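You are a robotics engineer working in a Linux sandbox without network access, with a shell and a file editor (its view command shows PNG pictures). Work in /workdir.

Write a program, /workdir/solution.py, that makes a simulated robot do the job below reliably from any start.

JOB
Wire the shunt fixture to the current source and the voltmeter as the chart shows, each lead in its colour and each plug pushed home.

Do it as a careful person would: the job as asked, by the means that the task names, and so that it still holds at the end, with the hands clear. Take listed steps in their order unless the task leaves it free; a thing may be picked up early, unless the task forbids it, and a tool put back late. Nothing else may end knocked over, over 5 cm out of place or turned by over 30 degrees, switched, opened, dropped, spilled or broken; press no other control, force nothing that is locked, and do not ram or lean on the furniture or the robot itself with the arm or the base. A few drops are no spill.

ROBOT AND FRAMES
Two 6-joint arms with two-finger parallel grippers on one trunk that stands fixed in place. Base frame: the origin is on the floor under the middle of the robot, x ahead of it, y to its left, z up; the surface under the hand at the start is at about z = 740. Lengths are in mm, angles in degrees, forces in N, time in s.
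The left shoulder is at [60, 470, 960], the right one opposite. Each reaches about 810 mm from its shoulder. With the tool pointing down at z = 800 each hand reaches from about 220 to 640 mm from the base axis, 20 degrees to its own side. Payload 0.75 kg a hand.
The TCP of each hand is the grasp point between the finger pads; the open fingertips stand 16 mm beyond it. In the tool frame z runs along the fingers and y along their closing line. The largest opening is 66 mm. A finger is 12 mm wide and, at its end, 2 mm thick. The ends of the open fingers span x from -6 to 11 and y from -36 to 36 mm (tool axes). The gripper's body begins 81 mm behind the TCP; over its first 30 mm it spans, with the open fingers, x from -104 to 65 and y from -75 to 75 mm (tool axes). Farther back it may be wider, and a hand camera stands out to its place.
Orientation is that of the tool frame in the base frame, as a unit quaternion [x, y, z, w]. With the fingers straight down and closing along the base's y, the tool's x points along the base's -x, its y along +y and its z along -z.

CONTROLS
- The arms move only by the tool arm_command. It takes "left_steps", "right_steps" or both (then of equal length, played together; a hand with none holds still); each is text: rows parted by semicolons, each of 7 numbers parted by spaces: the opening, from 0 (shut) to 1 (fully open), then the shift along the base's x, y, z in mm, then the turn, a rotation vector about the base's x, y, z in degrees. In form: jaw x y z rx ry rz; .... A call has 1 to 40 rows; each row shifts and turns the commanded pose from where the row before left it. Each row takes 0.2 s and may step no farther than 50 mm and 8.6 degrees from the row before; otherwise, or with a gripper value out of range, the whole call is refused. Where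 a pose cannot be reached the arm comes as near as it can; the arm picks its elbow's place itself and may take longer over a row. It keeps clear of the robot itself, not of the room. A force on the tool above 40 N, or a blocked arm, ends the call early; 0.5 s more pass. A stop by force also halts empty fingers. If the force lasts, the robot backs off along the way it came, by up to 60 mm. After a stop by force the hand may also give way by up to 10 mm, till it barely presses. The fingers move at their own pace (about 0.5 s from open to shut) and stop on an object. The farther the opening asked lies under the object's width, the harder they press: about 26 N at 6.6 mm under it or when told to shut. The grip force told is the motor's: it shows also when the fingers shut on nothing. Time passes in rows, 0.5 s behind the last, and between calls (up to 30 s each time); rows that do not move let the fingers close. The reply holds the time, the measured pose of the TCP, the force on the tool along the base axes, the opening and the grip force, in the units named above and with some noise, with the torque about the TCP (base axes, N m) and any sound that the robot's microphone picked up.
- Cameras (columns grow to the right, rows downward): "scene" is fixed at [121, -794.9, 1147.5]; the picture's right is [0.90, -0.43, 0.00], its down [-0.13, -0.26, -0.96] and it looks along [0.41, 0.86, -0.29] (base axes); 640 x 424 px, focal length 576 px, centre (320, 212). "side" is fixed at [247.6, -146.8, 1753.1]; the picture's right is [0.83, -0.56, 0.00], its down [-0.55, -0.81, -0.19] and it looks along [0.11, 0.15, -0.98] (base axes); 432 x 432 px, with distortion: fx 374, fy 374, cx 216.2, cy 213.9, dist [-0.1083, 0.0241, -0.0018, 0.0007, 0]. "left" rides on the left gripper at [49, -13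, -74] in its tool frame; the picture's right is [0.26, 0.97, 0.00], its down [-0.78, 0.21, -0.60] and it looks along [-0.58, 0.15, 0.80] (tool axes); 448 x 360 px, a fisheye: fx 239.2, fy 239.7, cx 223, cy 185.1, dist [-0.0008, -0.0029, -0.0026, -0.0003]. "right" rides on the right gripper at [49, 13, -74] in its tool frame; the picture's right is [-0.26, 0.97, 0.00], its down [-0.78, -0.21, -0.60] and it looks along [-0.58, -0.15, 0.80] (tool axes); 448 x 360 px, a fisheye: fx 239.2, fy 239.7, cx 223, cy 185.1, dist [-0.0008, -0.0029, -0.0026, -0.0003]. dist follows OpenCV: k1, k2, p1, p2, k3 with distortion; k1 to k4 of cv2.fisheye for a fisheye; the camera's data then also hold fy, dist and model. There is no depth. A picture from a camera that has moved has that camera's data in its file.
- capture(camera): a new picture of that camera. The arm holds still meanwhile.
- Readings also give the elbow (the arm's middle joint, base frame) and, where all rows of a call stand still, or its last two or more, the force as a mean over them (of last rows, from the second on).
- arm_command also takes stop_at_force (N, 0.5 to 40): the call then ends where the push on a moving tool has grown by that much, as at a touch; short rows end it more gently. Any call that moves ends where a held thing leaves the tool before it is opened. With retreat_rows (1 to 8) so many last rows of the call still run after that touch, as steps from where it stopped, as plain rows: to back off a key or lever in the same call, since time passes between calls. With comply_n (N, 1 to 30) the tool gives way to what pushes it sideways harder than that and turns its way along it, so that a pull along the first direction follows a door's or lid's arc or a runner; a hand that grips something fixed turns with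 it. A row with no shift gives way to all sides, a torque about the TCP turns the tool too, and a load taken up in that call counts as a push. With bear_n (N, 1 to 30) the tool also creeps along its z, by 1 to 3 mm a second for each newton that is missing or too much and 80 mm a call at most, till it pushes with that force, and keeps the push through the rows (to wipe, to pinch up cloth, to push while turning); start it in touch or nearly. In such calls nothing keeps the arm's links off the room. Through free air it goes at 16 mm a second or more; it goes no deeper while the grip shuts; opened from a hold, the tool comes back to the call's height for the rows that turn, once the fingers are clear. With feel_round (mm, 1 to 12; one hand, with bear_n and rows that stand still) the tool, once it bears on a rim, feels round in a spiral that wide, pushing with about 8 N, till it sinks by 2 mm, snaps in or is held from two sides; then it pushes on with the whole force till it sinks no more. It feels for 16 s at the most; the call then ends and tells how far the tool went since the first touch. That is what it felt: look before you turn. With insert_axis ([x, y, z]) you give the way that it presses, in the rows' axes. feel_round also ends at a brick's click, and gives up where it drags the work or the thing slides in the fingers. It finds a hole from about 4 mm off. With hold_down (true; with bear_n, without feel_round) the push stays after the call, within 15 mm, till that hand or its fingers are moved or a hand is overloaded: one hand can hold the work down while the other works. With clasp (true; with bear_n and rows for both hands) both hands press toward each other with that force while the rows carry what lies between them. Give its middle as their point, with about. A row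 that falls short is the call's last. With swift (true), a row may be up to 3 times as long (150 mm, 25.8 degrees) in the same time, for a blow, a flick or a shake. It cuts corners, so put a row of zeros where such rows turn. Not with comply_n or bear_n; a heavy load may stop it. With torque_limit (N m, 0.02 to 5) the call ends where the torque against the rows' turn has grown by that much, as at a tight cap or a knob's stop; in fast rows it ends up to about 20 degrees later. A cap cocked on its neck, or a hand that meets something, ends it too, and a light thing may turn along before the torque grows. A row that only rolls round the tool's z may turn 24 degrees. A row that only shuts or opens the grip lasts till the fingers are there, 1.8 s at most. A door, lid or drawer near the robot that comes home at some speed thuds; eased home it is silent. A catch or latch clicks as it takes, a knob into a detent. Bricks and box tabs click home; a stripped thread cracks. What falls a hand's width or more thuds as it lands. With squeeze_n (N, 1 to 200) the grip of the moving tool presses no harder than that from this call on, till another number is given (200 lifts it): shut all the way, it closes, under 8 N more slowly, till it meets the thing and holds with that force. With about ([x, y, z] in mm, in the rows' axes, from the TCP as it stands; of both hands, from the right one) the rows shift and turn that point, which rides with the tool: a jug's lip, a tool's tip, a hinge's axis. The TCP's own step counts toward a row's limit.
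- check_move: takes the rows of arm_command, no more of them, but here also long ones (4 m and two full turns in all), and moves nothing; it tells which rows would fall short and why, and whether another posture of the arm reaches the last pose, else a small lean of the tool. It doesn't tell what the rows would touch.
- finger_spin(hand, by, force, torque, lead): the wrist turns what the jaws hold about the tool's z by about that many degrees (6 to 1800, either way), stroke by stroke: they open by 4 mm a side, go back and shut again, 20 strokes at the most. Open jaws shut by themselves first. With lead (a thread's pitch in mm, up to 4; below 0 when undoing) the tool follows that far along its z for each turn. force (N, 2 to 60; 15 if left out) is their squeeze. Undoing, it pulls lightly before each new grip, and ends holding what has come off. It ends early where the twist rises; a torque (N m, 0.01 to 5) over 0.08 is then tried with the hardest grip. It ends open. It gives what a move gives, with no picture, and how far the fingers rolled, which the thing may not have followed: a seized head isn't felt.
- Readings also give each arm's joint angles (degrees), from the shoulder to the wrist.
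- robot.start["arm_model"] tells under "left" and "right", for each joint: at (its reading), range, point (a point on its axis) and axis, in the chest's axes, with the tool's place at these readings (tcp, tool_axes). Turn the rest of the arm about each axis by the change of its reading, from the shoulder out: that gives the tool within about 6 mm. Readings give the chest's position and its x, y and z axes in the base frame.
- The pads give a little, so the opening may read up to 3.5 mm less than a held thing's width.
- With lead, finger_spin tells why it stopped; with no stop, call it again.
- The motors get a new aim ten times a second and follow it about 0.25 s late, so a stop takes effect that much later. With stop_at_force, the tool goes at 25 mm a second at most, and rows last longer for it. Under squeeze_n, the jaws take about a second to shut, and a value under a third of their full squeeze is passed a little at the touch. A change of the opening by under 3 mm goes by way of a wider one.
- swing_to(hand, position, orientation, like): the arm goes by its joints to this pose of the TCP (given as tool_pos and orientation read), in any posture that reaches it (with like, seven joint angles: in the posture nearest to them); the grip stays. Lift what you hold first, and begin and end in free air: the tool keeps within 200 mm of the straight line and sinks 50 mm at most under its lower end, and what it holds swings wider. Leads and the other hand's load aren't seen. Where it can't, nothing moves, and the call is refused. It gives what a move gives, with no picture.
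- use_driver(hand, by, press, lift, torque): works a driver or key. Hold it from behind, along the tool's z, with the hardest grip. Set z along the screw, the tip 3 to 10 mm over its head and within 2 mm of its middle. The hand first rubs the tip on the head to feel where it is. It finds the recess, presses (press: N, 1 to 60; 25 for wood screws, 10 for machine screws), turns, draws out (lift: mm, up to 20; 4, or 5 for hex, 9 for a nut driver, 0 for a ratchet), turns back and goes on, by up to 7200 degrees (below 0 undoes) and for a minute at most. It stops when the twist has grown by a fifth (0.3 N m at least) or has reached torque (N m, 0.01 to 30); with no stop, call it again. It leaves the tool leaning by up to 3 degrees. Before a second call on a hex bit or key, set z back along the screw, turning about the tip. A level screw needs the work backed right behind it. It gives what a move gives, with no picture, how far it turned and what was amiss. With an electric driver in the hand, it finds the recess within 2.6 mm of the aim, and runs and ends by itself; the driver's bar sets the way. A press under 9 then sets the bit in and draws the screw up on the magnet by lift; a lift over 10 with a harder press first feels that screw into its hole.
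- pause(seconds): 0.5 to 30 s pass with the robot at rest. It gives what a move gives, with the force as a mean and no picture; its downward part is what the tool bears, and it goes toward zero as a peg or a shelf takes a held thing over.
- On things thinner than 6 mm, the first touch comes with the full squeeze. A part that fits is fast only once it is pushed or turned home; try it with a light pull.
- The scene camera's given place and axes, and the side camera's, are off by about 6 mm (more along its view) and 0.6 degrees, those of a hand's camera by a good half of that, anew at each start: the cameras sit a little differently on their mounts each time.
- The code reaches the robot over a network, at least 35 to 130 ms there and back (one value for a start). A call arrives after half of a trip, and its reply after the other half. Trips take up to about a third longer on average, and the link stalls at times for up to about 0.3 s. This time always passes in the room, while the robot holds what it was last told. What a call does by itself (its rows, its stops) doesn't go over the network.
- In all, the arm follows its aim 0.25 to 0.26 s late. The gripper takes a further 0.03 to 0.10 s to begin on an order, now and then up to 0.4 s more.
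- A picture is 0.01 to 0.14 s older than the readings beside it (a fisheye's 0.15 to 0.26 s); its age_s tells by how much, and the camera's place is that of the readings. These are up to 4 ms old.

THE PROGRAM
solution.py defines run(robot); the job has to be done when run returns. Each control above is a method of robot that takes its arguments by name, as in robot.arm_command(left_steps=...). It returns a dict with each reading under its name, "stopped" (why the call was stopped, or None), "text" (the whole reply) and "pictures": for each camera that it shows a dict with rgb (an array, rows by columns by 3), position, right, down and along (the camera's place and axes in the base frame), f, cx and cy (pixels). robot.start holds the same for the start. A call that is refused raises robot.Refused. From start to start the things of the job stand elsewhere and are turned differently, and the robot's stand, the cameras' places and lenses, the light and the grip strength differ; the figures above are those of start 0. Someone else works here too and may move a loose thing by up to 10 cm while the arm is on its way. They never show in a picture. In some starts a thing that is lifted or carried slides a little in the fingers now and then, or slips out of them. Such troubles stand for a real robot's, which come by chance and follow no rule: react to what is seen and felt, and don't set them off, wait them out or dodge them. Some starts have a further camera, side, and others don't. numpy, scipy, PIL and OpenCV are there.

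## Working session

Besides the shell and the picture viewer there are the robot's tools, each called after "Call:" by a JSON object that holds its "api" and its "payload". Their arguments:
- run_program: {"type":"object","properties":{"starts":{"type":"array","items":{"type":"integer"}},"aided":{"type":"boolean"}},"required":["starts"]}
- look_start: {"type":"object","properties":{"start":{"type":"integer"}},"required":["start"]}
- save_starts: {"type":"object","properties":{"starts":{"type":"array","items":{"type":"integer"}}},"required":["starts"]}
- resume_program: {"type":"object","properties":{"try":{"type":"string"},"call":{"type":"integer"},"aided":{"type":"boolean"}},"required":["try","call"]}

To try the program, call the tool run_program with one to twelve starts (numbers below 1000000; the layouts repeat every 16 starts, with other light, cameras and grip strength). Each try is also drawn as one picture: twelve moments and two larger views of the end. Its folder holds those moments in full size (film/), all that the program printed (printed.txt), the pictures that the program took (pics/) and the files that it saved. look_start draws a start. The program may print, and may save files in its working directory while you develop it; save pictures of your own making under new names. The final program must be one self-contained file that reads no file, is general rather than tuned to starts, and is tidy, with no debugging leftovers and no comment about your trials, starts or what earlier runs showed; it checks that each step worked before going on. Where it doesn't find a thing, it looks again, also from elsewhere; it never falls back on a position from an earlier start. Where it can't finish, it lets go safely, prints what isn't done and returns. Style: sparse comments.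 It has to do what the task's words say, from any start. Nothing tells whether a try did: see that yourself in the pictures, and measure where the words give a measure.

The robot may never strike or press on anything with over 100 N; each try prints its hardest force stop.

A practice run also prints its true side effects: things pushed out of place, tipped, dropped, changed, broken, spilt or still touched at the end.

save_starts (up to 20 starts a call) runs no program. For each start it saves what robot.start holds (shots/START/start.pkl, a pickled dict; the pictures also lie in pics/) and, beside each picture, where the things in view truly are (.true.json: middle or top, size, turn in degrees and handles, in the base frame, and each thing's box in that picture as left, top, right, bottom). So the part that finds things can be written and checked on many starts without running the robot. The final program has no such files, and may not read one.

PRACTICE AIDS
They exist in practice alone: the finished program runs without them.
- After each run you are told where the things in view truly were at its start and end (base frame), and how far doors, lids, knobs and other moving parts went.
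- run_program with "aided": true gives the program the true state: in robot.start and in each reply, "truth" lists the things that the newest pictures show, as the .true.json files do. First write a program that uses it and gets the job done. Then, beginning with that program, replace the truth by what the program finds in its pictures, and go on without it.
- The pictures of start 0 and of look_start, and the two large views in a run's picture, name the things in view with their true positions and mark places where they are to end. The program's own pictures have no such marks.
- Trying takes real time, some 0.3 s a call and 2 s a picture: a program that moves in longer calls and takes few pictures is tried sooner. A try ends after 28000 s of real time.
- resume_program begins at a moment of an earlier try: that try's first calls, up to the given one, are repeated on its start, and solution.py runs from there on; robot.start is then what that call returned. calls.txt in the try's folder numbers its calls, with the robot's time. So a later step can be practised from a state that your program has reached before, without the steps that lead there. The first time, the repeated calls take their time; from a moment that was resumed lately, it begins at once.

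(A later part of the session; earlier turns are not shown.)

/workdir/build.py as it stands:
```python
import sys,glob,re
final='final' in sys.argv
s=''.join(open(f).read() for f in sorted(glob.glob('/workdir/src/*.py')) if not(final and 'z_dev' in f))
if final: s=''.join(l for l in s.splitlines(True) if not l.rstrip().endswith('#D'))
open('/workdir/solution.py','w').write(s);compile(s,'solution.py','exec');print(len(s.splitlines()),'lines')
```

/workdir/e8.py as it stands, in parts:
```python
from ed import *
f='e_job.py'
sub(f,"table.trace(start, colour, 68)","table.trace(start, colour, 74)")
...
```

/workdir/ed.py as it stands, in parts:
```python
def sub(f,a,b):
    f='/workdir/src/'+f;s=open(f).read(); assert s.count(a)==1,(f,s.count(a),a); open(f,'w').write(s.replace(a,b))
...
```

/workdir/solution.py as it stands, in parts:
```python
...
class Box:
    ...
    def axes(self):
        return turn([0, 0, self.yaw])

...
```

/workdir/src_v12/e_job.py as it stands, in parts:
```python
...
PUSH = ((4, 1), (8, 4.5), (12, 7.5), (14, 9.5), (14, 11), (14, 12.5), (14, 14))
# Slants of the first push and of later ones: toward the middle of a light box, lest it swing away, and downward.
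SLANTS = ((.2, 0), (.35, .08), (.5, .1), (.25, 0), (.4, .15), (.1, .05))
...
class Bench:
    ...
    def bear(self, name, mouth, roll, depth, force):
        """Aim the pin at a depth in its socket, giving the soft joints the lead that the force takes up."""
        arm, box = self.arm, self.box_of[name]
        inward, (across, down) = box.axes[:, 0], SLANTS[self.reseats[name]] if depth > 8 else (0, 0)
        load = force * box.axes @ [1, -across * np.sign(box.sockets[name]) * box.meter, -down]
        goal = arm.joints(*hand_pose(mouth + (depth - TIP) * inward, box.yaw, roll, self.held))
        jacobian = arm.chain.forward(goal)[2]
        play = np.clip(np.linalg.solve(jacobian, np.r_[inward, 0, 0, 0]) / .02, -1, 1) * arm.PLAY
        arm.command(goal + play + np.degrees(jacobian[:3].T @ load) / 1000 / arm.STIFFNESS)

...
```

```bash
cd /workdir && cat > /tmp/e.py <<'E'
from ed import *
f='e_job.py'
sub(f,"""        arm, box = self.arm, self.box_of[name]
        inward, (across, down) = box.axes[:, 0], SLANTS[self.reseats[name]] if depth > 8 else (0, 0)
        load = force * box.axes @ [1, -across * np.sign(box.sockets[name]) * box.meter, -down]
""","""        arm, box, repeats = self.arm, self.box_of[name], self.reseats[name]
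        inward, (across, down) = box.axes[:, 0], SLANTS[repeats] if depth > 8 else (0, 0)
        load = force * box.axes @ [1, -across * np.sign(box.sockets[name]) * (box.meter or repeats > 1), -down]
""")
sub(f,"toward the middle of a light box, lest it swing away, and downward.","toward the box's middle, lest it swing away, and downward.")
E
PYTHONPATH=. python3 /tmp/e.py && python3 build.py final && python3 unused.py; awk 'length>120' solution.py | wc -l; grep -n "say(\|truth\|#D\|open(" solution.py; sed -n 1,345p solution.py
```

```text
1584 lines
unused def run
undefined set()
0
"""Wire the shunt fixture to the current source and the voltmeter.

Units are mm, degrees and N. All seeing is done with the two hand cameras.
"""
import collections
import contextlib
import copy
import functools
import itertools
import operator

import cv2
import numpy as np
from scipy.ndimage import map_coordinates
from scipy.optimize import least_squares
from scipy.spatial.transform import Rotation

CHART = {'red': ('PLUS', 'A'), 'blue': ('C', 'COM'), 'yellow': ('B', 'VOLTS'), 'black': ('MINUS', 'D')}
COLOUR = {name: colour for colour, names in CHART.items() for name in names}
MATE = {name: other for names in CHART.values() for name, other in (names, names[::-1])}
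TABLE, OPEN = 740., 66.
UP = np.array([0., 0., 1.])
first, second = operator.itemgetter(0), operator.itemgetter(1)

# A plug along its axis, from the middle of its body: half length, radius, neck, pin and cable.
BODY, RADIUS = 15.3, 5.93
NECK, NECK_RADII = 25.5, (4.35, 2.85)
TIP, PIN_RADIUS, CABLE_RADIUS = 30.2, 1.9, 1.9
SEATED, CABLE_LENGTH = 16.3, 355.


def unit(v):
    return v / np.linalg.norm(v, axis=-1, keepdims=True)


def turn(vector):
    return Rotation.from_rotvec(vector, degrees=True).as_matrix()


def turn_of(matrix):
    return Rotation.from_matrix(matrix).as_rotvec(degrees=True)


def heading(yaw, pitch=0.):
    y, p = np.radians(yaw), np.radians(pitch)
    return np.stack([np.cos(y) * np.cos(p), np.sin(y) * np.cos(p), np.sin(p) + 0 * y], -1)


def bearing(v):
    return np.degrees(np.arctan2(v[1], v[0]))


def tool_axes(pitch=0., yaw=0., roll=0.):
    """Fingers down, leaning forward by pitch and to the left by roll."""
    return Rotation.from_euler('ZXY', [yaw, roll, -pitch], degrees=True).as_matrix() @ np.diag([-1., 1., -1.])


def lattice(*axes):
    return np.stack(np.meshgrid(*axes, indexing='ij'), -1).reshape(-1, len(axes))


def blur(image, sigma):
    return cv2.GaussianBlur(image, (0, 0), sigma)


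def sample(image, pixels):
    return map_coordinates(image, [pixels[..., 1], pixels[..., 0]], order=1, mode='nearest')


def grow(mask, pixels):
    return cv2.dilate(mask.astype(np.uint8), np.ones((2 * pixels + 1,) * 2, np.uint8)) > 0


class Camera:
    """A fisheye picture and the pose (p, R) it was taken from; clear marks the pixels of use."""

    def __init__(self, picture):
        self.rgb = np.asarray(picture['rgb'], np.float32) / 255
        self.p = np.array(picture['position'], float)
        self.R = Rotation.from_matrix(np.array([picture[k] for k in ('right', 'down', 'along')]).T).as_matrix()
        self.focal = np.array([picture['f'], picture['fy']])
        self.centre = np.array([picture['cx'], picture['cy']])
        self.dist = picture['dist']
        v, u = np.indices(self.rgb.shape[:2])
        self.clear = np.hypot(u - picture['cx'], v - picture['cy']) < 1.015 * picture['f']

    def at(self, p, R):
        other = copy.copy(self)
        other.p, other.R = p, R
        return other

    def nudged(self, x):
        return self.at(self.p + x[:3], turn(x[3:]) @ self.R)

    def project(self, points):
        v = (np.asarray(points, float) - self.p) @ self.R
        r = np.hypot(v[..., 0], v[..., 1]) + 1e-9
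        angle = np.arctan2(r, v[..., 2])
        angle = angle * np.polyval([*self.dist[3::-1], 1], angle ** 2)
        return v[..., :2] * (angle / r)[..., None] * self.focal + self.centre

    def unwarp(self, points):
        """The colours at a grid of points in space, and where they are to be seen."""
        uv = self.project(points).astype(np.float32)
        seen = cv2.remap(self.clear.astype(np.float32), uv, None, cv2.INTER_LINEAR) > .99
        return cv2.remap(self.rgb, uv, None, cv2.INTER_LINEAR), seen

    def silhouette(self, solids):
        """Mask of convex solids, each given by points."""
        mask = np.zeros(self.clear.shape, np.uint8)
        for points in solids:
            uv = np.clip(self.project(points).reshape(-1, 2), -2000, 2000)
            cv2.fillConvexPoly(mask, cv2.convexHull(uv.round().astype(np.int32)), 1)
        return mask > 0

    def without(self, solids, margin=2):
        other = copy.copy(self)
        other.clear = self.clear & ~grow(self.silhouette(solids), margin)
        return other


# Sections of a finger: distance from its end, front x, back x, and y beyond half the gap
# (inner front, inner back, outer).
FINGER = np.array([[0, -1.2, 8.4, 0, 0, 2.4], [25, -10.3, 13.5, 2.5, 2.5, 12.9], [44, -17, 17.3, 4.4, 5.9, 21],
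                   [50.5, -18.7, 16.5, 4.8, 7.3, 30], [58, -21, 24, 5.4, 6.1, 31], [69, -23.7, 26, 6.3, 11, 29],
                   [76, -22.3, 18, 6, 12, 30], [110, -47, 18, -27, 6, 33]])
FINGER_END = 16.


def finger_solids(gap, side):
    corners = np.stack([np.c_[FINGER[:, i], side * (gap / 2 + FINGER[:, j]), FINGER_END - FINGER[:, 0]]
                        for i, j in ((1, 3), (2, 4), (2, 5), (1, 5))], 1)
    rings = np.concatenate([corners, (corners + np.roll(corners, 1, 1)) / 2], 1)
    return [np.vstack(pair) for pair in zip(rings, rings[1:])]


def fit_mount(camera, gap):
    """Correct a camera's pose in the tool frame by the outline of the open fingers; also tell the fit's quality."""
    points, normals = [], []
    for side in (-1, 1):
        front, back, end = np.linspace(3, 58, 14), np.linspace(3, 46, 14), np.linspace(.3, 6.9, 6)
        for edge, outward in (
                (np.c_[-1.2 - .364 * front, side * (gap / 2 + .1 * front), FINGER_END - front], [-1, 0, 0]),
                (np.c_[8.4 + .203 * back, side * (gap / 2 + 2.4 + .419 * back), FINGER_END - back], [1, side, 0]),
                (np.c_[end, np.full(6, side * (gap / 2 + .1)), np.full(6, FINGER_END)], [0, 0, 1])):
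            uv = camera.project(edge)
            normal = unit(np.gradient(uv, axis=0))[:, ::-1] * [1, -1]
            points.append(edge)
            normals.append(normal * np.sign(((camera.project(edge + np.multiply(outward, .3)) - uv) * normal).sum()))
    points, normals = np.vstack(points), np.vstack(normals)
    grey = camera.rgb.mean(2)
    shifts = lattice(*[np.arange(-10, 10.1, .7)] * 2, np.arange(-21, 21.1, 1.5)) @ camera.R.T
    uv, soft = camera.project(points - shifts[:, None]), blur(np.sqrt(grey), 1.5)
    contrast = np.clip(sample(soft, uv + 2 * normals) - sample(soft, uv - 2 * normals), -.1, .2)
    x, grey = np.r_[shifts[contrast.mean(1).argmax()], 0, 0, 0], blur(grey, .8)
    for reach in (5, 3, 2):
        steps = np.arange(-reach, reach + .01, .1)
        uv = camera.nudged(x).project(points)[:, None] + steps[:, None] * normals[:, None]
        slope = sample(grey, uv + .8 * normals[:, None]) - sample(grey, uv - .8 * normals[:, None])
        found, weight = uv[np.arange(len(uv)), slope.argmax(1)], np.clip(slope.max(1) / .08, 0, 1)

        def misfit(x):
            return ((camera.nudged(x).project(points) - found) * normals).sum(1)

        x = least_squares(lambda x: np.r_[misfit(x) * weight, x * [.1, .1, .1, 1, 1, 1]], x,
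                          loss='soft_l1', f_scale=.4).x
    return camera.nudged(x), np.mean(weight * (np.abs(misfit(x)) < .6))


SOCKET_HEIGHT, BOX_HEIGHT, BOX_DEPTH = 36.1, 95., 110.
LETTER_WIDTH = {'I': .278, ' ': .278, 'M': .833, 'O': .778, **dict.fromkeys('FLT', .611),
                **dict.fromkeys('EPSVX', .667)}
SIDE_BEARING = {'I': (.06, .06), **dict.fromkeys('HMNU', (.06, .06)), **dict.fromkeys('COS', (.03, .03)),
                **dict.fromkeys('ATVX', (.01, .01))}


def local_contrast(rgb, mask, fine, coarse):
    weight = mask.astype(np.float32)[..., None]
    fine, coarse = (blur(rgb * weight, s) / (blur(weight, s)[..., None] + 1e-4) for s in (fine, coarse))
    return (fine - coarse) / (coarse + .04) * weight


class Box:
    """An instrument: the design of its front and where it stands.

    The box's own frame lies on the table under the middle of the front, x into the box and y to the left.
    """

    def __init__(self, title, width, paint, ink, rings, meter):
        self.title, self.width, self.meter = title, width, meter
        self.sockets = {name: 38. * ((len(rings) - 1) / 2 - i) for i, name in enumerate(rings)}
        self.origin, self.yaw = None, 0.
        self.design = self.draw(paint, ink, rings)

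    def draw(self, paint, ink, rings):
        image = np.full((int(BOX_HEIGHT * 10), int(self.width * 10), 3), paint, np.float32)

        def pixel(y, z):
            return int(round((self.width / 2 - y) * 10)), int(round((BOX_HEIGHT - z) * 10))

        def write(text, y, z, size, room):
            advance = np.array([LETTER_WIDTH.get(letter, .722) - .074 * text.startswith('LT', i)
                                for i, letter in enumerate(text)])
            size = min(size, room / advance.sum())
            for letter, left in zip(text, y + size * (advance.sum() / 2 - np.cumsum(advance) + advance)):
                if letter == ' ':
                    continue
                glyph = np.zeros((300, 300), np.uint8)
                u, v, w, h = cv2.boundingRect(cv2.putText(glyph, letter, (30, 240), cv2.FONT_HERSHEY_SIMPLEX, 8, 1, 42))
                before, after = SIDE_BEARING.get(letter, (.06, .04))
                u0, v0 = pixel(left - before * size, z + .367 * size)
                u1, v1 = pixel(left - (LETTER_WIDTH.get(letter, .722) - after) * size, z - .367 * size)
                image[v0:v1, u0:u1][cv2.resize(glyph[v:v + h, u:u + w], (u1 - u0, v1 - v0)) > 0] = ink

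        write(self.title, 0, 86.4, 11.4, 110.4)
        for y, z in itertools.product((5.75 - self.width / 2, self.width / 2 - 5.75), (8.9, 89.2)):
            cv2.circle(image, pixel(y, z), 20, (135, 142, 158), -1)
        for name, y in self.sockets.items():
            write(name, y + .15, 51.45, 10.77, 31.3)
            rim = ink if self.meter else rings[name]
            for radius, colour in ((87, rim), (82, rings[name]), (32, (115, 118, 128)), (21, (30, 30, 32))):
                cv2.circle(image, pixel(y, SOCKET_HEIGHT), radius, colour, -1)
        if self.meter:
            for left, right, bottom, top, colour in ((53.9, -21.7, 60, 78.5, (105, 115, 125)),
                                                     (53.3, -21.1, 60.6, 77.9, (30, 32, 36)),
                                                     (-29.8, -40.7, 63.7, 74.6, (115, 128, 150)),
                                                     (-44.6, -55.5, 63.7, 74.6, (160, 112, 48))):
                cv2.rectangle(image, pixel(left, top), pixel(right, bottom), colour, -1)
        return image / 255

    @property
    def axes(self):
        return turn([0, 0, self.yaw])

    def socket(self, name):
        return self.origin + self.axes @ [0, self.sockets[name], SOCKET_HEIGHT]

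    def solid(self):
        corners = lattice([0, BOX_DEPTH], np.linspace(-.5, .5, 7) * self.width, [0, BOX_HEIGHT])
        return self.origin + corners @ self.axes.T

    def holds(self, points, margin):
        """Whether any point lies in the box, or in the blocks on top of the shunt."""
        x, y, z = ((points - self.origin) @ self.axes).T
        top = BOX_HEIGHT + np.where((x > 12) & (np.abs(y) < 58) & (not self.meter), 15, 0)
        return np.any((x > -margin) & (x < BOX_DEPTH) & (np.abs(y) < self.width / 2 + margin) & (z < top + margin))

    def front(self, step, side=0, over=0):
        """A grid of points over the front, wider by side and taller by over, in the box's frame."""
        y = self.width / 2 + side - step * (np.arange(round((self.width + 2 * side) / step)) + .5)
        z = BOX_HEIGHT + over - step * (np.arange(round((BOX_HEIGHT + 2 * over) / step)) + .5)
        return np.stack(np.broadcast_arrays(0., y, z[:, None]), -1)

    def template(self, step):
        points = self.front(step)
        y, z = points[..., 1], points[..., 2]
        matt = (np.abs(y) < self.width / 2 - 2.8) & (z > 6) & (z < BOX_HEIGHT - 2.8)
        if self.meter:
            matt &= ~((np.abs(y - 16) < 35) & (np.abs(z - 69.2) < 6.3))
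        return points, cv2.resize(self.design, y.shape[::-1], interpolation=cv2.INTER_AREA), matt

    def relative(self, camera):
        return camera.at(self.axes.T @ (camera.p - self.origin), self.axes.T @ camera.R)

    def place(self, camera, relative):
        """Stand the box where a camera that has this pose in the box's frame sees it."""
        self.yaw = turn_of(camera.R @ relative.R.T)[2]
        middle = camera.p + camera.R @ relative.R.T @ (UP * SOCKET_HEIGHT - relative.p)
        self.origin = np.r_[middle[:2], TABLE]

    def search(self, camera, yaws, rolls):
        """Look for the front anywhere ahead; give the camera's pose in the box's frame and the match."""
        step, side, over = 2., 120, 36
        _, design, matt = self.template(step)
        design = local_contrast(design, matt, .8, 3.5).mean(2)
        points, matt = self.front(step, side, over), matt.astype(np.float32)
        best, found = 0, None

        def correlate(image, kernel):
            return cv2.matchTemplate(image, kernel, cv2.TM_CCORR)

        for distance, yaw, roll in itertools.product(np.geomspace(80, 340, 31), yaws, rolls):
            trial = camera.at(np.array([-distance, 0, camera.p[2] - TABLE]),
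                              turn([0, 0, -yaw]) @ turn([roll, 0, 0]) @ camera.R)
            rgb, seen = trial.unwarp(points)
            image = local_contrast(rgb, seen, .6, 3.5).mean(2)
            covered = np.maximum(correlate(seen.astype(np.float32), design ** 2), 0) / (design ** 2).sum()
            energy = np.maximum(correlate(image ** 2, matt), 0) + .1
            score = correlate(image, design) / np.sqrt(energy * (covered + .2)) * (covered > .45)
            if score.max() > best:
                row, column = np.unravel_index(score.argmax(), score.shape)
                best, found = score.max(), trial.nudged(np.array([0, column * step - side, row * step - over, 0, 0, 0]))
        return self.align(found, 15, 6) if found else (camera, 0.)

    def align(self, camera, shift, tilt, slide=0., blurs=(2.5, 1.4, .7)):
        """Refine a camera's pose in the box's frame and tell the match.

        The camera's own pose is known to about shift and tilt; the box may have slid on the table by about slide.
        """
        slides = slide * np.vstack([np.eye(6)[:2], np.r_[np.radians(np.cross(UP, camera.p)), UP] / 2])
        prior = np.linalg.inv(np.diag(np.repeat([shift, tilt], 3) ** 2.) + slides.T @ slides)
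        x, match = np.zeros(6), 0.
        for fine in blurs:
            step = max(fine * .6, .5)
            points, design, matt = self.template(step)
            scales = fine / step, (2 + 2 * fine) / step
            design = blur(design, .0022 * np.linalg.norm(camera.p - UP * 50) / step)
            for _ in range(5):
                now = camera.nudged(x)
                rgb, seen = now.unwarp(points)
                seen &= matt
                inner = ~grow(~seen, 1)
                image, model = (local_contrast(a, seen, *scales) for a in (rgb, design))
                gain = (image * model)[inner].sum() / ((model ** 2)[inner].sum() + 1e-9)
                if inner.sum() * step ** 2 < 300 or gain < .1:
                    x, match = np.zeros(6), 0.
                    break
                down, across = (g[inner] for g in np.gradient((image / gain + model) / 2, step, axis=(0, 1)))
                ray = (points[inner] - now.p)[:, None]
                slope = np.stack([(across * ray[..., 1] + down * ray[..., 2]) / ray[..., 0], -across, -down], -1)
                jacobian = np.concatenate([slope, np.radians(np.cross(ray, slope))], -1).reshape(-1, 6)
                error = (image / gain - model)[inner]
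                noise = .7 * model[inner].std()
                trust = 1 / (1 + blur(((image / gain - model) ** 2).mean(2), 1)[inner] / noise ** 2)
                weighted = jacobian.T * np.repeat(trust, 3) * step ** 2 / (noise ** 2 * 12 * fine)
                change = np.linalg.solve(weighted @ jacobian + prior, weighted @ error.ravel() - prior @ x)
                x = np.r_[x[:3] + change[:3], turn_of(turn(change[3:]) @ turn(x[3:]))]
                a, b = (v[inner] * trust[:, None] ** .5 for v in (image, model))
                match = (a * b).sum() / np.sqrt((a * a).sum() * (b * b).sum())
                if np.abs(change).max() < .05 * fine:
                    break
        return camera.nudged(x), match


def instruments():
    red, black, green, light = (160, 55, 58), (54, 56, 58), (55, 130, 85), (178, 190, 202)
    return [Box('CURRENT SOURCE', 135, (62, 70, 86), light, {'EARTH': green, 'MINUS': black, 'PLUS': red}, True),
            Box('SHUNT FIXTURE', 155, (184, 191, 192), (35, 36, 40), dict.fromkeys('ABCD', (156, 168, 188)), False),
            Box('BENCH VOLTMETER', 135, (50, 95, 104), light, {'VOLTS': red, 'COM': black, 'AMPS': red}, True)]


TINT = {'red': (1, -.5, -.5), 'blue': (-.5, -.5, 1), 'yellow': (.5, .5, -1), 'black': (-1, -.5, -.3)}
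# Ways for a plug to rest, as height and pitch: flat on the table, or propped up on cables.
RESTS = ((0, 0), (4, -17), (9, -30), (8, 5), (18, 20), (18, -8))
PROFILE = ((-45, -44, -NECK - .1, -NECK, -BODY - .1, -BODY, BODY, BODY + .1, TIP - 2, TIP - 1),
```

```bash
cd /workdir && cp solution.py solution_final_030.py && rm -rf src_v12 && cp -r src src_v12
```

```text
(no output)
```

Call:
{"api": "run_program", "payload": {"starts": [5012,5013,5014,5015,5016,5017,5018,5019,5020,5021,5022,5023], "aided": false}}

```text
start 5012: the program ran to its end; ended at 929 s after 574 calls; force stops 0; side effects: none; picture: runs/030_start5012/film.png
truly, at the start (base frame, mm): red patch lead middle [332.0, -68.0, 744.0]; red banana plug middle [448.0, -90.0, 746.0], turned -115.0 degrees; red banana plug middle [430.0, -131.0, 746.0], turned -113.0 degrees; black patch lead middle [314.0, 103.0, 743.0]; black banana plug middle [429.0, 126.0, 746.0], turned -91.0 degrees; black banana plug middle [428.0, 78.0, 746.0], turned -91.0 degrees; yellow patch lead middle [287.0, -204.0, 743.0]; yellow banana plug middle [404.0, -214.0, 746.0], turned -107.0 degrees; yellow banana plug middle [391.0, -260.0, 746.0], turned -107.0 degrees; blue patch lead middle [281.0, -70.0, 743.0]; blue banana plug middle [369.0, 8.0, 747.0], turned -62.0 degrees; blue banana plug middle [397.0, -38.0, 746.0], turned -64.0 degrees; current source middle [540.0, 97.0, 787.0], turned -88.0 degrees; brass thumb nut middle [365.0, 237.0, 750.0], turned -90.0 degrees; brass thumb nut middle [420.0, 237.0, 750.0], turned -90.0 degrees; shunt fixture middle [553.0, -60.0, 797.0], turned -90.0 degrees
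truly, at the end (base frame, mm): red patch lead middle [393.0, -28.0, 762.0]; red banana plug middle [473.0, 57.0, 776.0], turned -87.0 degrees; red banana plug middle [485.0, -2.0, 776.0], turned -91.0 degrees; black patch lead middle [376.0, -18.0, 762.0]; black banana plug middle [471.0, 95.0, 776.0], turned -88.0 degrees; black banana plug middle [484.0, -115.0, 776.0], turned -91.0 degrees; yellow patch lead middle [376.0, -105.0, 754.0]; yellow banana plug middle [485.0, -40.0, 776.0], turned -91.0 degrees; yellow banana plug middle [485.0, -176.0, 776.0], turned -91.0 degrees; blue patch lead middle [401.0, -118.0, 770.0]; blue banana plug middle [484.0, -214.0, 776.0], turned -91.0 degrees; blue banana plug middle [485.0, -77.0, 776.0], turned -92.0 degrees; brass thumb nut middle [365.0, 237.0, 750.0], turned -90.0 degrees; steel pillar middle [380.0, 290.0, 752.0], turned -90.0 degrees; red test board middle [310.0, 360.0, 748.0], turned -94.0 degrees; white retaining cap middle [250.0, 389.0, 748.0], turned -90.0 degrees
All eight plugs are home.

start 5013: the program ran to its end; ended at 898 s after 556 calls; force stops 0; side effects: none; picture: runs/030_start5013/film.png
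truly, at the start (base frame, mm): red patch lead middle [273.0, -87.0, 743.0]; red banana plug middle [375.0, -29.0, 746.0], turned -72.0 degrees; red banana plug middle [390.0, -74.0, 746.0], turned -72.0 degrees; black patch lead middle [316.0, 132.0, 743.0]; black banana plug middle [428.0, 169.0, 746.0], turned -83.0 degrees; black banana plug middle [433.0, 121.0, 746.0], turned -83.0 degrees; yellow patch lead middle [278.0, -164.0, 743.0]; yellow banana plug middle [391.0, -132.0, 746.0], turned -86.0 degrees; yellow banana plug middle [394.0, -180.0, 746.0], turned -86.0 degrees; blue patch lead middle [331.0, 21.0, 743.0]; blue banana plug middle [439.0, 70.0, 746.0], turned -78.0 degrees; blue banana plug middle [449.0, 23.0, 746.0], turned -78.0 degrees; current source middle [548.0, 148.0, 787.0], turned -88.0 degrees; brass thumb nut middle [365.0, 287.0, 750.0], turned -90.0 degrees; brass thumb nut middle [420.0, 287.0, 750.0], turned -90.0 degrees; shunt fixture middle [553.0, -10.0, 797.0], turned -90.0 degrees
truly, at the end (base frame, mm): red patch lead middle [369.0, 71.0, 756.0]; red banana plug middle [480.0, 107.0, 776.0], turned -87.0 degrees; red banana plug middle [484.0, 47.0, 776.0], turned -90.0 degrees; black patch lead middle [380.0, 39.0, 761.0]; black banana plug middle [479.0, 145.0, 776.0], turned -87.0 degrees; black banana plug middle [484.0, -67.0, 776.0], turned -90.0 degrees; yellow patch lead middle [375.0, -64.0, 760.0]; yellow banana plug middle [484.0, 9.0, 776.0], turned -90.0 degrees; yellow banana plug middle [485.0, -126.0, 776.0], turned -91.0 degrees; blue patch lead middle [376.0, -82.0, 758.0]; blue banana plug middle [484.0, -29.0, 776.0], turned -90.0 degrees; blue banana plug middle [484.0, -164.0, 776.0],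 turned -91.0 degrees; brass thumb nut middle [365.0, 287.0, 750.0], turned -90.0 degrees; steel pillar middle [380.0, 340.0, 752.0], turned -90.0 degrees; brass thumb nut middle [420.0, 287.0, 750.0], turned -90.0 degrees; steel pillar middle [430.0, 340.0, 752.0], turned -90.0 degrees
All eight plugs are home.

start 5014: the program ran to its end; ended at 851 s after 544 calls; force stops 0; side effects: none; picture: runs/030_start5014/film.png
truly, at the start (base frame, mm): red patch lead middle [261.0, -40.0, 743.0]; red banana plug middle [375.0, -11.0, 746.0], turned -88.0 degrees; red banana plug middle [377.0, -59.0, 746.0], turned -88.0 degrees; black patch lead middle [225.0, 128.0, 742.0]; black banana plug middle [341.0, 146.0, 746.0], turned -93.0 degrees; black banana plug middle [339.0, 99.0, 746.0], turned -93.0 degrees; yellow patch lead middle [291.0, -146.0, 743.0]; yellow banana plug middle [405.0, -175.0, 746.0], turned -116.0 degrees; yellow banana plug middle [384.0, -218.0, 746.0], turned -116.0 degrees; blue patch lead middle [313.0, 65.0, 743.0]; blue banana plug middle [429.0, 90.0, 746.0], turned -91.0 degrees; blue banana plug middle [428.0, 42.0, 746.0], turned -91.0 degrees; brass thumb nut middle [365.0, 287.0, 750.0], turned -90.0 degrees; brass thumb nut middle [420.0, 287.0, 750.0], turned -90.0 degrees; current source middle [553.0, 145.0, 787.0], turned -90.0 degrees; steel pillar middle [380.0, 340.0, 752.0], turned -90.0 degrees
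truly, at the end (base frame, mm): red patch lead middle [372.0, 73.0, 760.0]; red banana plug middle [484.0, 107.0, 776.0], turned -90.0 degrees; red banana plug middle [487.0, 35.0, 776.0], turned -82.0 degrees; black patch lead middle [395.0, 24.0, 760.0]; black banana plug middle [484.0, 145.0, 776.0], turned -89.0 degrees; black banana plug middle [501.0, -78.0, 776.0], turned -83.0 degrees; yellow patch lead middle [376.0, -66.0, 760.0]; yellow banana plug middle [491.0, -3.0, 776.0], turned -83.0 degrees; yellow banana plug middle [482.0, -129.0, 776.0], turned -89.0 degrees; blue patch lead middle [380.0, -105.0, 757.0]; blue banana plug middle [496.0, -40.0, 776.0], turned -83.0 degrees; blue banana plug middle [483.0, -167.0, 776.0], turned -89.0 degrees; brass thumb nut middle [365.0, 287.0, 750.0], turned -90.0 degrees; steel pillar middle [380.0, 340.0, 752.0], turned -90.0 degrees; brass thumb nut middle [420.0, 287.0, 750.0], turned -90.0 degrees; steel pillar middle [430.0, 340.0, 752.0], turned -90.0 degrees
Trying again: the red lead is caught on the way
All eight plugs are home.

start 5015: the program ran to its end; ended at 897 s after 544 calls; force stops 0; side effects: none; picture: runs/030_start5015/film.png
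truly, at the start (base frame, mm): red patch lead middle [324.0, -110.0, 743.0]; red banana plug middle [434.0, -69.0, 746.0], turned -81.0 degrees; red banana plug middle [442.0, -116.0, 746.0], turned -81.0 degrees; black patch lead middle [270.0, 154.0, 743.0]; black banana plug middle [377.0, 202.0, 746.0], turned -78.0 degrees; black banana plug middle [387.0, 155.0, 746.0], turned -78.0 degrees; yellow patch lead middle [363.0, -211.0, 743.0]; yellow banana plug middle [467.0, -156.0, 746.0], turned -74.0 degrees; yellow banana plug middle [480.0, -202.0, 746.0], turned -74.0 degrees; blue patch lead middle [302.0, 42.0, 743.0]; blue banana plug middle [419.0, 30.0, 746.0], turned -108.0 degrees; blue banana plug middle [404.0, -16.0, 746.0], turned -108.0 degrees; current source middle [537.0, 150.0, 787.0], turned -87.0 degrees; brass thumb nut middle [365.0, 287.0, 750.0], turned -90.0 degrees; brass thumb nut middle [420.0, 287.0, 750.0], turned -90.0 degrees; brass thumb nut middle [475.0, 287.0, 750.0], turned -90.0 degrees
truly, at the end (base frame, mm): red patch lead middle [364.0, 70.0, 759.0]; red banana plug middle [471.0, 108.0, 776.0], turned -87.0 degrees; red banana plug middle [484.0, 47.0, 776.0], turned -90.0 degrees; black patch lead middle [376.0, 33.0, 759.0]; black banana plug middle [469.0, 146.0, 776.0], turned -86.0 degrees; black banana plug middle [484.0, -67.0, 776.0], turned -90.0 degrees; yellow patch lead middle [392.0, -73.0, 758.0]; yellow banana plug middle [484.0, 9.0, 776.0], turned -90.0 degrees; yellow banana plug middle [516.0, -133.0, 776.0], turned -89.0 degrees; blue patch lead middle [392.0, -112.0, 759.0]; blue banana plug middle [484.0, -29.0, 776.0], turned -90.0 degrees; blue banana plug middle [516.0, -171.0,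 776.0], turned -89.0 degrees; brass thumb nut middle [365.0, 287.0, 750.0], turned -90.0 degrees; steel pillar middle [380.0, 340.0, 752.0], turned -90.0 degrees; brass thumb nut middle [420.0, 287.0, 750.0], turned -90.0 degrees; steel pillar middle [430.0, 340.0, 752.0], turned -90.0 degrees
All eight plugs are home.

start 5016: the program ran to its end; ended at 1009 s after 620 calls; force stops 0; side effects: none; picture: runs/030_start5016/film.png
truly, at the start (base frame, mm): red patch lead middle [298.0, -66.0, 743.0]; red banana plug middle [410.0, -30.0, 746.0], turned -83.0 degrees; red banana plug middle [416.0, -77.0, 746.0], turned -84.0 degrees; black patch lead middle [294.0, 213.0, 743.0]; black banana plug middle [410.0, 172.0, 746.0], turned -114.0 degrees; black banana plug middle [377.0, 142.0, 746.0], turned -118.0 degrees; yellow patch lead middle [303.0, -143.0, 743.0]; yellow banana plug middle [421.0, -148.0, 746.0], turned -106.0 degrees; yellow banana plug middle [407.0, -194.0, 746.0], turned -106.0 degrees; blue patch lead middle [328.0, 95.0, 743.0]; blue banana plug middle [443.0, 76.0, 746.0], turned -110.0 degrees; blue banana plug middle [428.0, 30.0, 746.0], turned -113.0 degrees; brass thumb nut middle [365.0, 287.0, 750.0], turned -90.0 degrees; brass thumb nut middle [420.0, 287.0, 750.0], turned -90.0 degrees; current source middle [553.0, 145.0, 787.0], turned -90.0 degrees; brass thumb nut middle [475.0, 287.0, 750.0], turned -90.0 degrees
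truly, at the end (base frame, mm): red patch lead middle [372.0, 82.0, 759.0]; red banana plug middle [484.0, 107.0, 776.0], turned -90.0 degrees; red banana plug middle [486.0, 47.0, 776.0], turned -90.0 degrees; black patch lead middle [384.0, 38.0, 758.0]; black banana plug middle [484.0, 145.0, 776.0], turned -90.0 degrees; black banana plug middle [485.0, -66.0, 776.0], turned -91.0 degrees; yellow patch lead middle [372.0, -59.0, 759.0]; yellow banana plug middle [485.0, 10.0, 776.0], turned -91.0 degrees; yellow banana plug middle [476.0, -136.0, 776.0], turned -87.0 degrees; blue patch lead middle [430.0, -41.0, 768.0]; blue banana plug middle [485.0, -29.0, 776.0], turned -91.0 degrees; blue banana plug middle [478.0, -173.0, 776.0], turned -89.0 degrees; brass thumb nut middle [365.0, 287.0, 750.0], turned -90.0 degrees; steel pillar middle [380.0, 340.0, 752.0], turned -90.0 degrees; brass thumb nut middle [420.0, 287.0, 750.0], turned -90.0 degrees; steel pillar middle [430.0, 340.0, 752.0], turned -90.0 degrees
Trying again: the red plug cannot be brought to A in this grasp
Trying again: the red lead is caught on the way
All eight plugs are home.

start 5017: the program ran to its end; ended at 786 s after 491 calls; force stops 0; side effects: none; picture: runs/030_start5017/film.png
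truly, at the start (base frame, mm): red patch lead middle [288.0, -112.0, 743.0]; red banana plug middle [396.0, -65.0, 746.0], turned -79.0 degrees; red banana plug middle [406.0, -113.0, 746.0], turned -79.0 degrees; black patch lead middle [250.0, 174.0, 743.0]; black banana plug middle [366.0, 155.0, 746.0], turned -111.0 degrees; black banana plug middle [349.0, 110.0, 746.0], turned -111.0 degrees; yellow patch lead middle [312.0, -228.0, 743.0]; yellow banana plug middle [418.0, -177.0, 746.0], turned -76.0 degrees; yellow banana plug middle [429.0, -224.0, 746.0], turned -76.0 degrees; blue patch lead middle [319.0, 63.0, 743.0]; blue banana plug middle [435.0, 86.0, 746.0], turned -91.0 degrees; blue banana plug middle [434.0, 38.0, 746.0], turned -91.0 degrees; brass thumb nut middle [365.0, 287.0, 750.0], turned -90.0 degrees; brass thumb nut middle [420.0, 287.0, 750.0], turned -90.0 degrees; current source middle [553.0, 145.0, 787.0], turned -90.0 degrees; brass thumb nut middle [475.0, 287.0, 750.0], turned -90.0 degrees
truly, at the end (base frame, mm): red patch lead middle [373.0, 59.0, 757.0]; red banana plug middle [484.0, 107.0, 776.0], turned -90.0 degrees; red banana plug middle [485.0, 45.0, 776.0], turned -89.0 degrees; black patch lead middle [385.0, 36.0, 759.0]; black banana plug middle [484.0, 145.0, 776.0], turned -90.0 degrees; black banana plug middle [487.0, -68.0, 776.0], turned -90.0 degrees; yellow patch lead middle [374.0, -58.0, 760.0]; yellow banana plug middle [486.0, 7.0, 776.0], turned -89.0 degrees; yellow banana plug middle [484.0, -127.0, 776.0], turned -90.0 degrees; blue patch lead middle [376.0, -85.0, 758.0]; blue banana plug middle [486.0, -31.0, 776.0], turned -89.0 degrees; blue banana plug middle [484.0, -164.0, 776.0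], turned -91.0 degrees; brass thumb nut middle [365.0, 287.0, 750.0], turned -90.0 degrees; steel pillar middle [380.0, 340.0, 752.0], turned -90.0 degrees; brass thumb nut middle [420.0, 287.0, 750.0], turned -90.0 degrees; steel pillar middle [430.0, 340.0, 752.0], turned -90.0 degrees
All eight plugs are home.

start 5018: the program ran to its end; ended at 830 s after 510 calls; force stops 0; side effects: none; picture: runs/030_start5018/film.png
truly, at the start (base frame, mm): red patch lead middle [315.0, -49.0, 743.0]; red banana plug middle [431.0, -22.0, 746.0], turned -82.0 degrees; red banana plug middle [430.0, -69.0, 746.0], turned -93.0 degrees; black patch lead middle [289.0, 221.0, 743.0]; black banana plug middle [396.0, 172.0, 746.0], turned -126.0 degrees; black banana plug middle [368.0, 133.0, 746.0], turned -126.0 degrees; yellow patch lead middle [315.0, -125.0, 744.0]; yellow banana plug middle [428.0, -162.0, 746.0], turned -114.0 degrees; yellow banana plug middle [403.0, -199.0, 746.0], turned -118.0 degrees; blue patch lead middle [279.0, 2.0, 744.0]; blue banana plug middle [380.0, 64.0, 746.0], turned -69.0 degrees; blue banana plug middle [395.0, 19.0, 746.0], turned -74.0 degrees; brass thumb nut middle [365.0, 287.0, 750.0], turned -90.0 degrees; current source middle [534.0, 150.0, 787.0], turned -88.0 degrees; brass thumb nut middle [420.0, 287.0, 750.0], turned -90.0 degrees; bench voltmeter middle [553.0, -165.0, 787.0], turned -90.0 degrees
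truly, at the end (base frame, mm): red patch lead middle [382.0, 30.0, 766.0]; red banana plug middle [466.0, 109.0, 776.0], turned -87.0 degrees; red banana plug middle [484.0, 46.0, 776.0], turned -90.0 degrees; black patch lead middle [377.0, 24.0, 761.0]; black banana plug middle [465.0, 148.0, 776.0], turned -88.0 degrees; black banana plug middle [485.0, -68.0, 776.0], turned -90.0 degrees; yellow patch lead middle [374.0, -57.0, 756.0]; yellow banana plug middle [484.0, 8.0, 776.0], turned -89.0 degrees; yellow banana plug middle [484.0, -126.0, 776.0], turned -91.0 degrees; blue patch lead middle [374.0, -88.0, 761.0]; blue banana plug middle [485.0, -30.0, 776.0], turned -90.0 degrees; blue banana plug middle [485.0, -164.0, 776.0], turned -91.0 degrees; brass thumb nut middle [365.0, 287.0, 750.0], turned -90.0 degrees; steel pillar middle [380.0, 340.0, 752.0], turned -90.0 degrees; brass thumb nut middle [420.0, 287.0, 750.0], turned -90.0 degrees; steel pillar middle [430.0, 340.0, 752.0], turned -90.0 degrees
All eight plugs are home.

start 5019: the program ran to its end; ended at 812 s after 487 calls; force stops 0; side effects: none; picture: runs/030_start5019/film.png
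truly, at the start (base frame, mm): red patch lead middle [321.0, -34.0, 743.0]; red banana plug middle [438.0, -12.0, 746.0], turned -92.0 degrees; red banana plug middle [435.0, -60.0, 746.0], turned -92.0 degrees; black patch lead middle [320.0, 128.0, 743.0]; black banana plug middle [404.0, 211.0, 746.0], turned -57.0 degrees; black banana plug middle [430.0, 170.0, 746.0], turned -57.0 degrees; yellow patch lead middle [315.0, -157.0, 743.0]; yellow banana plug middle [428.0, -123.0, 746.0], turned -85.0 degrees; yellow banana plug middle [432.0, -171.0, 746.0], turned -85.0 degrees; blue patch lead middle [299.0, 40.0, 743.0]; blue banana plug middle [405.0, 93.0, 746.0], turned -74.0 degrees; blue banana plug middle [417.0, 46.0, 746.0], turned -74.0 degrees; brass thumb nut middle [365.0, 287.0, 750.0], turned -90.0 degrees; current source middle [549.0, 152.0, 787.0], turned -85.0 degrees; brass thumb nut middle [420.0, 287.0, 750.0], turned -90.0 degrees; brass thumb nut middle [475.0, 287.0, 750.0], turned -90.0 degrees
truly, at the end (base frame, mm): red patch lead middle [391.0, 28.0, 765.0]; red banana plug middle [483.0, 108.0, 776.0], turned -85.0 degrees; red banana plug middle [484.0, 47.0, 776.0], turned -90.0 degrees; black patch lead middle [383.0, 24.0, 761.0]; black banana plug middle [480.0, 146.0, 776.0], turned -85.0 degrees; black banana plug middle [484.0, -67.0, 776.0], turned -90.0 degrees; yellow patch lead middle [374.0, -58.0, 757.0]; yellow banana plug middle [484.0, 9.0, 776.0], turned -90.0 degrees; yellow banana plug middle [484.0, -127.0, 776.0], turned -90.0 degrees; blue patch lead middle [374.0, -89.0, 760.0]; blue banana plug middle [484.0, -29.0, 776.0], turned -90.0 degrees; blue banana plug middle [484.0, -165.0, 776.0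], turned -91.0 degrees; brass thumb nut middle [365.0, 287.0, 750.0], turned -90.0 degrees; steel pillar middle [380.0, 340.0, 752.0], turned -90.0 degrees; brass thumb nut middle [420.0, 287.0, 750.0], turned -90.0 degrees; red test board middle [310.0, 410.0, 748.0], turned -94.0 degrees
All eight plugs are home.

start 5020: the program ran to its end; ended at 995 s after 611 calls; force stops 0; side effects: none; picture: runs/030_start5020/film.png
truly, at the start (base frame, mm): red patch lead middle [292.0, -50.0, 743.0]; red banana plug middle [409.0, -48.0, 746.0], turned -101.0 degrees; red banana plug middle [400.0, -95.0, 746.0], turned -101.0 degrees; black patch lead middle [315.0, 126.0, 743.0]; black banana plug middle [408.0, 200.0, 746.0], turned -63.0 degrees; black banana plug middle [428.0, 156.0, 746.0], turned -64.0 degrees; yellow patch lead middle [249.0, -176.0, 743.0]; yellow banana plug middle [363.0, -147.0, 746.0], turned -88.0 degrees; yellow banana plug middle [365.0, -195.0, 746.0], turned -88.0 degrees; blue patch lead middle [314.0, 3.0, 746.0]; blue banana plug middle [416.0, 52.0, 746.0], turned 120.0 degrees; blue banana plug middle [425.0, 26.0, 747.0], turned 99.0 degrees; brass thumb nut middle [365.0, 287.0, 750.0], turned -90.0 degrees; brass thumb nut middle [420.0, 287.0, 750.0], turned -90.0 degrees; bench voltmeter middle [567.0, -169.0, 787.0], turned -89.0 degrees; current source middle [553.0, 145.0, 787.0], turned -90.0 degrees
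truly, at the end (base frame, mm): red patch lead middle [405.0, 24.0, 760.0]; red banana plug middle [484.0, 107.0, 776.0], turned -89.0 degrees; red banana plug middle [484.0, 46.0, 776.0], turned -89.0 degrees; black patch lead middle [384.0, 36.0, 759.0]; black banana plug middle [484.0, 145.0, 776.0], turned -90.0 degrees; black banana plug middle [485.0, -68.0, 776.0], turned -90.0 degrees; yellow patch lead middle [381.0, -63.0, 760.0]; yellow banana plug middle [485.0, 8.0, 776.0], turned -89.0 degrees; yellow banana plug middle [498.0, -132.0, 775.0], turned -89.0 degrees; blue patch lead middle [405.0, -83.0, 758.0]; blue banana plug middle [485.0, -30.0, 776.0], turned 91.0 degrees; blue banana plug middle [498.0, -170.0, 776.0], turned 90.0 degrees; brass thumb nut middle [365.0, 287.0, 750.0], turned -90.0 degrees; steel pillar middle [380.0, 340.0, 752.0], turned -90.0 degrees; brass thumb nut middle [420.0, 287.0, 750.0], turned -90.0 degrees; red test board middle [310.0, 410.0, 748.0], turned -94.0 degrees
All eight plugs are home.

start 5021: the program ran to its end; ended at 774 s after 494 calls; force stops 0; side effects: none; picture: runs/030_start5021/film.png
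truly, at the start (base frame, mm): red patch lead middle [290.0, -36.0, 743.0]; red banana plug middle [408.0, -29.0, 746.0], turned -98.0 degrees; red banana plug middle [401.0, -77.0, 746.0], turned -98.0 degrees; black patch lead middle [267.0, 152.0, 743.0]; black banana plug middle [379.0, 188.0, 746.0], turned -84.0 degrees; black banana plug middle [384.0, 140.0, 746.0], turned -84.0 degrees; yellow patch lead middle [288.0, -137.0, 743.0]; yellow banana plug middle [401.0, -169.0, 746.0], turned -118.0 degrees; yellow banana plug middle [378.0, -211.0, 746.0], turned -118.0 degrees; blue patch lead middle [263.0, 54.0, 743.0]; blue banana plug middle [381.0, 56.0, 746.0], turned -101.0 degrees; blue banana plug middle [372.0, 9.0, 746.0], turned -101.0 degrees; brass thumb nut middle [365.0, 287.0, 750.0], turned -90.0 degrees; brass thumb nut middle [420.0, 287.0, 750.0], turned -90.0 degrees; current source middle [553.0, 145.0, 787.0], turned -90.0 degrees; steel pillar middle [380.0, 340.0, 752.0], turned -90.0 degrees
truly, at the end (base frame, mm): red patch lead middle [371.0, 75.0, 757.0]; red banana plug middle [484.0, 107.0, 776.0], turned -90.0 degrees; red banana plug middle [484.0, 47.0, 776.0], turned -90.0 degrees; black patch lead middle [383.0, 38.0, 762.0]; black banana plug middle [484.0, 145.0, 776.0], turned -90.0 degrees; black banana plug middle [484.0, -67.0, 776.0], turned -91.0 degrees; yellow patch lead middle [380.0, -61.0, 761.0]; yellow banana plug middle [484.0, 9.0, 776.0], turned -90.0 degrees; yellow banana plug middle [497.0, -127.0, 776.0], turned -91.0 degrees; blue patch lead middle [379.0, -100.0, 758.0]; blue banana plug middle [484.0, -29.0, 776.0], turned -90.0 degrees; blue banana plug middle [496.0, -165.0, 776.0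], turned -92.0 degrees; brass thumb nut middle [365.0, 287.0, 750.0], turned -90.0 degrees; steel pillar middle [380.0, 340.0, 752.0], turned -90.0 degrees; brass thumb nut middle [420.0, 287.0, 750.0], turned -90.0 degrees; red test board middle [310.0, 410.0, 748.0], turned -94.0 degrees
All eight plugs are home.

start 5022: the program ran to its end; ended at 821 s after 511 calls; force stops 0; side effects: none; picture: runs/030_start5022/film.png
truly, at the start (base frame, mm): red patch lead middle [285.0, -148.0, 743.0]; red banana plug middle [388.0, -92.0, 746.0], turned -73.0 degrees; red banana plug middle [402.0, -138.0, 746.0], turned -73.0 degrees; black patch lead middle [266.0, 88.0, 743.0]; black banana plug middle [370.0, 143.0, 746.0], turned -74.0 degrees; black banana plug middle [383.0, 96.0, 746.0], turned -74.0 degrees; yellow patch lead middle [283.0, -225.0, 743.0]; yellow banana plug middle [398.0, -203.0, 746.0], turned -91.0 degrees; yellow banana plug middle [397.0, -251.0, 746.0], turned -91.0 degrees; blue patch lead middle [328.0, 8.0, 743.0]; blue banana plug middle [446.0, 15.0, 746.0], turned -99.0 degrees; blue banana plug middle [439.0, -33.0, 746.0], turned -99.0 degrees; current source middle [553.0, 95.0, 787.0], turned -90.0 degrees; brass thumb nut middle [365.0, 237.0, 750.0], turned -90.0 degrees; brass thumb nut middle [420.0, 237.0, 750.0], turned -90.0 degrees; shunt fixture middle [553.0, -60.0, 797.0], turned -90.0 degrees
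truly, at the end (base frame, mm): red patch lead middle [396.0, -24.0, 759.0]; red banana plug middle [484.0, 57.0, 776.0], turned -89.0 degrees; red banana plug middle [484.0, -3.0, 776.0], turned -90.0 degrees; black patch lead middle [383.0, -14.0, 763.0]; black banana plug middle [484.0, 94.0, 776.0], turned -89.0 degrees; black banana plug middle [485.0, -117.0, 776.0], turned -90.0 degrees; yellow patch lead middle [378.0, -106.0, 759.0]; yellow banana plug middle [485.0, -41.0, 776.0], turned -90.0 degrees; yellow banana plug middle [493.0, -175.0, 776.0], turned -95.0 degrees; blue patch lead middle [406.0, -134.0, 760.0]; blue banana plug middle [485.0, -79.0, 776.0], turned -90.0 degrees; blue banana plug middle [490.0, -213.0, 776.0], turned -96.0 degrees; brass thumb nut middle [365.0, 237.0, 750.0], turned -90.0 degrees; steel pillar middle [380.0, 290.0, 752.0], turned -90.0 degrees; red test board middle [310.0, 360.0, 748.0], turned -94.0 degrees; brass thumb nut middle [420.0, 237.0, 750.0], turned -90.0 degrees
All eight plugs are home.

start 5023: the program ran to its end; ended at 789 s after 495 calls; force stops 0; side effects: none; picture: runs/030_start5023/film.png
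truly, at the start (base frame, mm): red patch lead middle [329.0, -58.0, 743.0]; red banana plug middle [440.0, -18.0, 746.0], turned -82.0 degrees; red banana plug middle [447.0, -65.0, 746.0], turned -82.0 degrees; black patch lead middle [327.0, 240.0, 743.0]; black banana plug middle [444.0, 227.0, 746.0], turned -108.0 degrees; black banana plug middle [429.0, 181.0, 746.0], turned -108.0 degrees; yellow patch lead middle [290.0, -160.0, 743.0]; yellow banana plug middle [408.0, -165.0, 746.0], turned -104.0 degrees; yellow banana plug middle [396.0, -211.0, 746.0], turned -104.0 degrees; blue patch lead middle [270.0, 62.0, 743.0]; blue banana plug middle [386.0, 81.0, 746.0], turned -93.0 degrees; blue banana plug middle [384.0, 33.0, 746.0], turned -93.0 degrees; brass thumb nut middle [365.0, 287.0, 750.0], turned -90.0 degrees; current source middle [553.0, 145.0, 787.0], turned -90.0 degrees; brass thumb nut middle [420.0, 287.0, 750.0], turned -90.0 degrees; shunt fixture middle [553.0, -10.0, 797.0], turned -90.0 degrees
truly, at the end (base frame, mm): red patch lead middle [391.0, 32.0, 765.0]; red banana plug middle [484.0, 107.0, 776.0], turned -89.0 degrees; red banana plug middle [485.0, 48.0, 776.0], turned -90.0 degrees; black patch lead middle [385.0, 28.0, 760.0]; black banana plug middle [484.0, 145.0, 776.0], turned -90.0 degrees; black banana plug middle [484.0, -66.0, 776.0], turned -91.0 degrees; yellow patch lead middle [376.0, -57.0, 757.0]; yellow banana plug middle [485.0, 10.0, 776.0], turned -90.0 degrees; yellow banana plug middle [487.0, -127.0, 776.0], turned -93.0 degrees; blue patch lead middle [375.0, -86.0, 760.0]; blue banana plug middle [484.0, -28.0, 776.0], turned -91.0 degrees; blue banana plug middle [485.0, -165.0, 776.0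], turned -93.0 degrees; brass thumb nut middle [365.0, 287.0, 750.0], turned -90.0 degrees; steel pillar middle [380.0, 340.0, 752.0], turned -90.0 degrees; brass thumb nut middle [420.0, 287.0, 750.0], turned -90.0 degrees; steel pillar middle [430.0, 340.0, 752.0], turned -90.0 degrees
All eight plugs are home.
```

```bash
cd /workdir && cat endpics.py && python3 endpics.py 030; head -c 600 runs/030_start5014/calls.txt; ls runs/030_start5014 ; ls runs/030_start5014/pics | wc -l; grep -c -i snap runs/030_start*/calls.txt
```

```text
import sys,glob,cv2,numpy as np
rows=[]
for d in sorted(glob.glob(f'runs/{sys.argv[1]}_start*')):
    P=sorted(glob.glob(d+'/pics/*.png'),key=lambda p:int(p.split('/')[-1].split('_')[0]))[-8:]
    t=[cv2.resize(cv2.imread(P[i])[40:290,50:400],(238,170),interpolation=cv2.INTER_AREA) for i in (1,4,7)]
    r=np.hstack(t); cv2.putText(r,d.split('start')[1],(4,18),0,.6,(0,255,255),2); rows.append(r)
cv2.imwrite('v/a.png',np.vstack([np.hstack(rows[i:i+2]) for i in range(0,len(rows),2)]))
1 2.6 s arm_command
2 5.6 s arm_command
3 8.8 s arm_command
4 10.3 s arm_command
5 10.4 s capture
6 13.7 s arm_command
7 16.9 s arm_command
8 18.5 s arm_command
9 18.5 s capture
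10 21.5 s arm_command
11 21.6 s capture
12 26.7 s arm_command
13 26.7 s capture
14 31.8 s arm_command
15 33.4 s arm_command
16 35.7 s arm_command
17 36.0 s capture
18 39.1 s arm_command
19 39.1 s capture
20 41.2 s arm_command
21 43.2 s arm_command
22 43.2 s capture
23 45.7 s arm_command
24 45.7 s capture
25 48.5 s arm_command
26 50.7 s arm_command
27 50.7 s capture
28 52.6 s arm_command
29 56.3 s arm_command
30 57.9 s calls.txt
film
film.png
pics
printed.txt
solution.py
232
runs/030_start5012/calls.txt:0
runs/030_start5013/calls.txt:0
runs/030_start5014/calls.txt:0
runs/030_start5015/calls.txt:0
runs/030_start5016/calls.txt:0
runs/030_start5017/calls.txt:0
runs/030_start5018/calls.txt:0
runs/030_start5019/calls.txt:0
runs/030_start5020/calls.txt:0
runs/030_start5021/calls.txt:0
runs/030_start5022/calls.txt:0
runs/030_start5023/calls.txt:0
```

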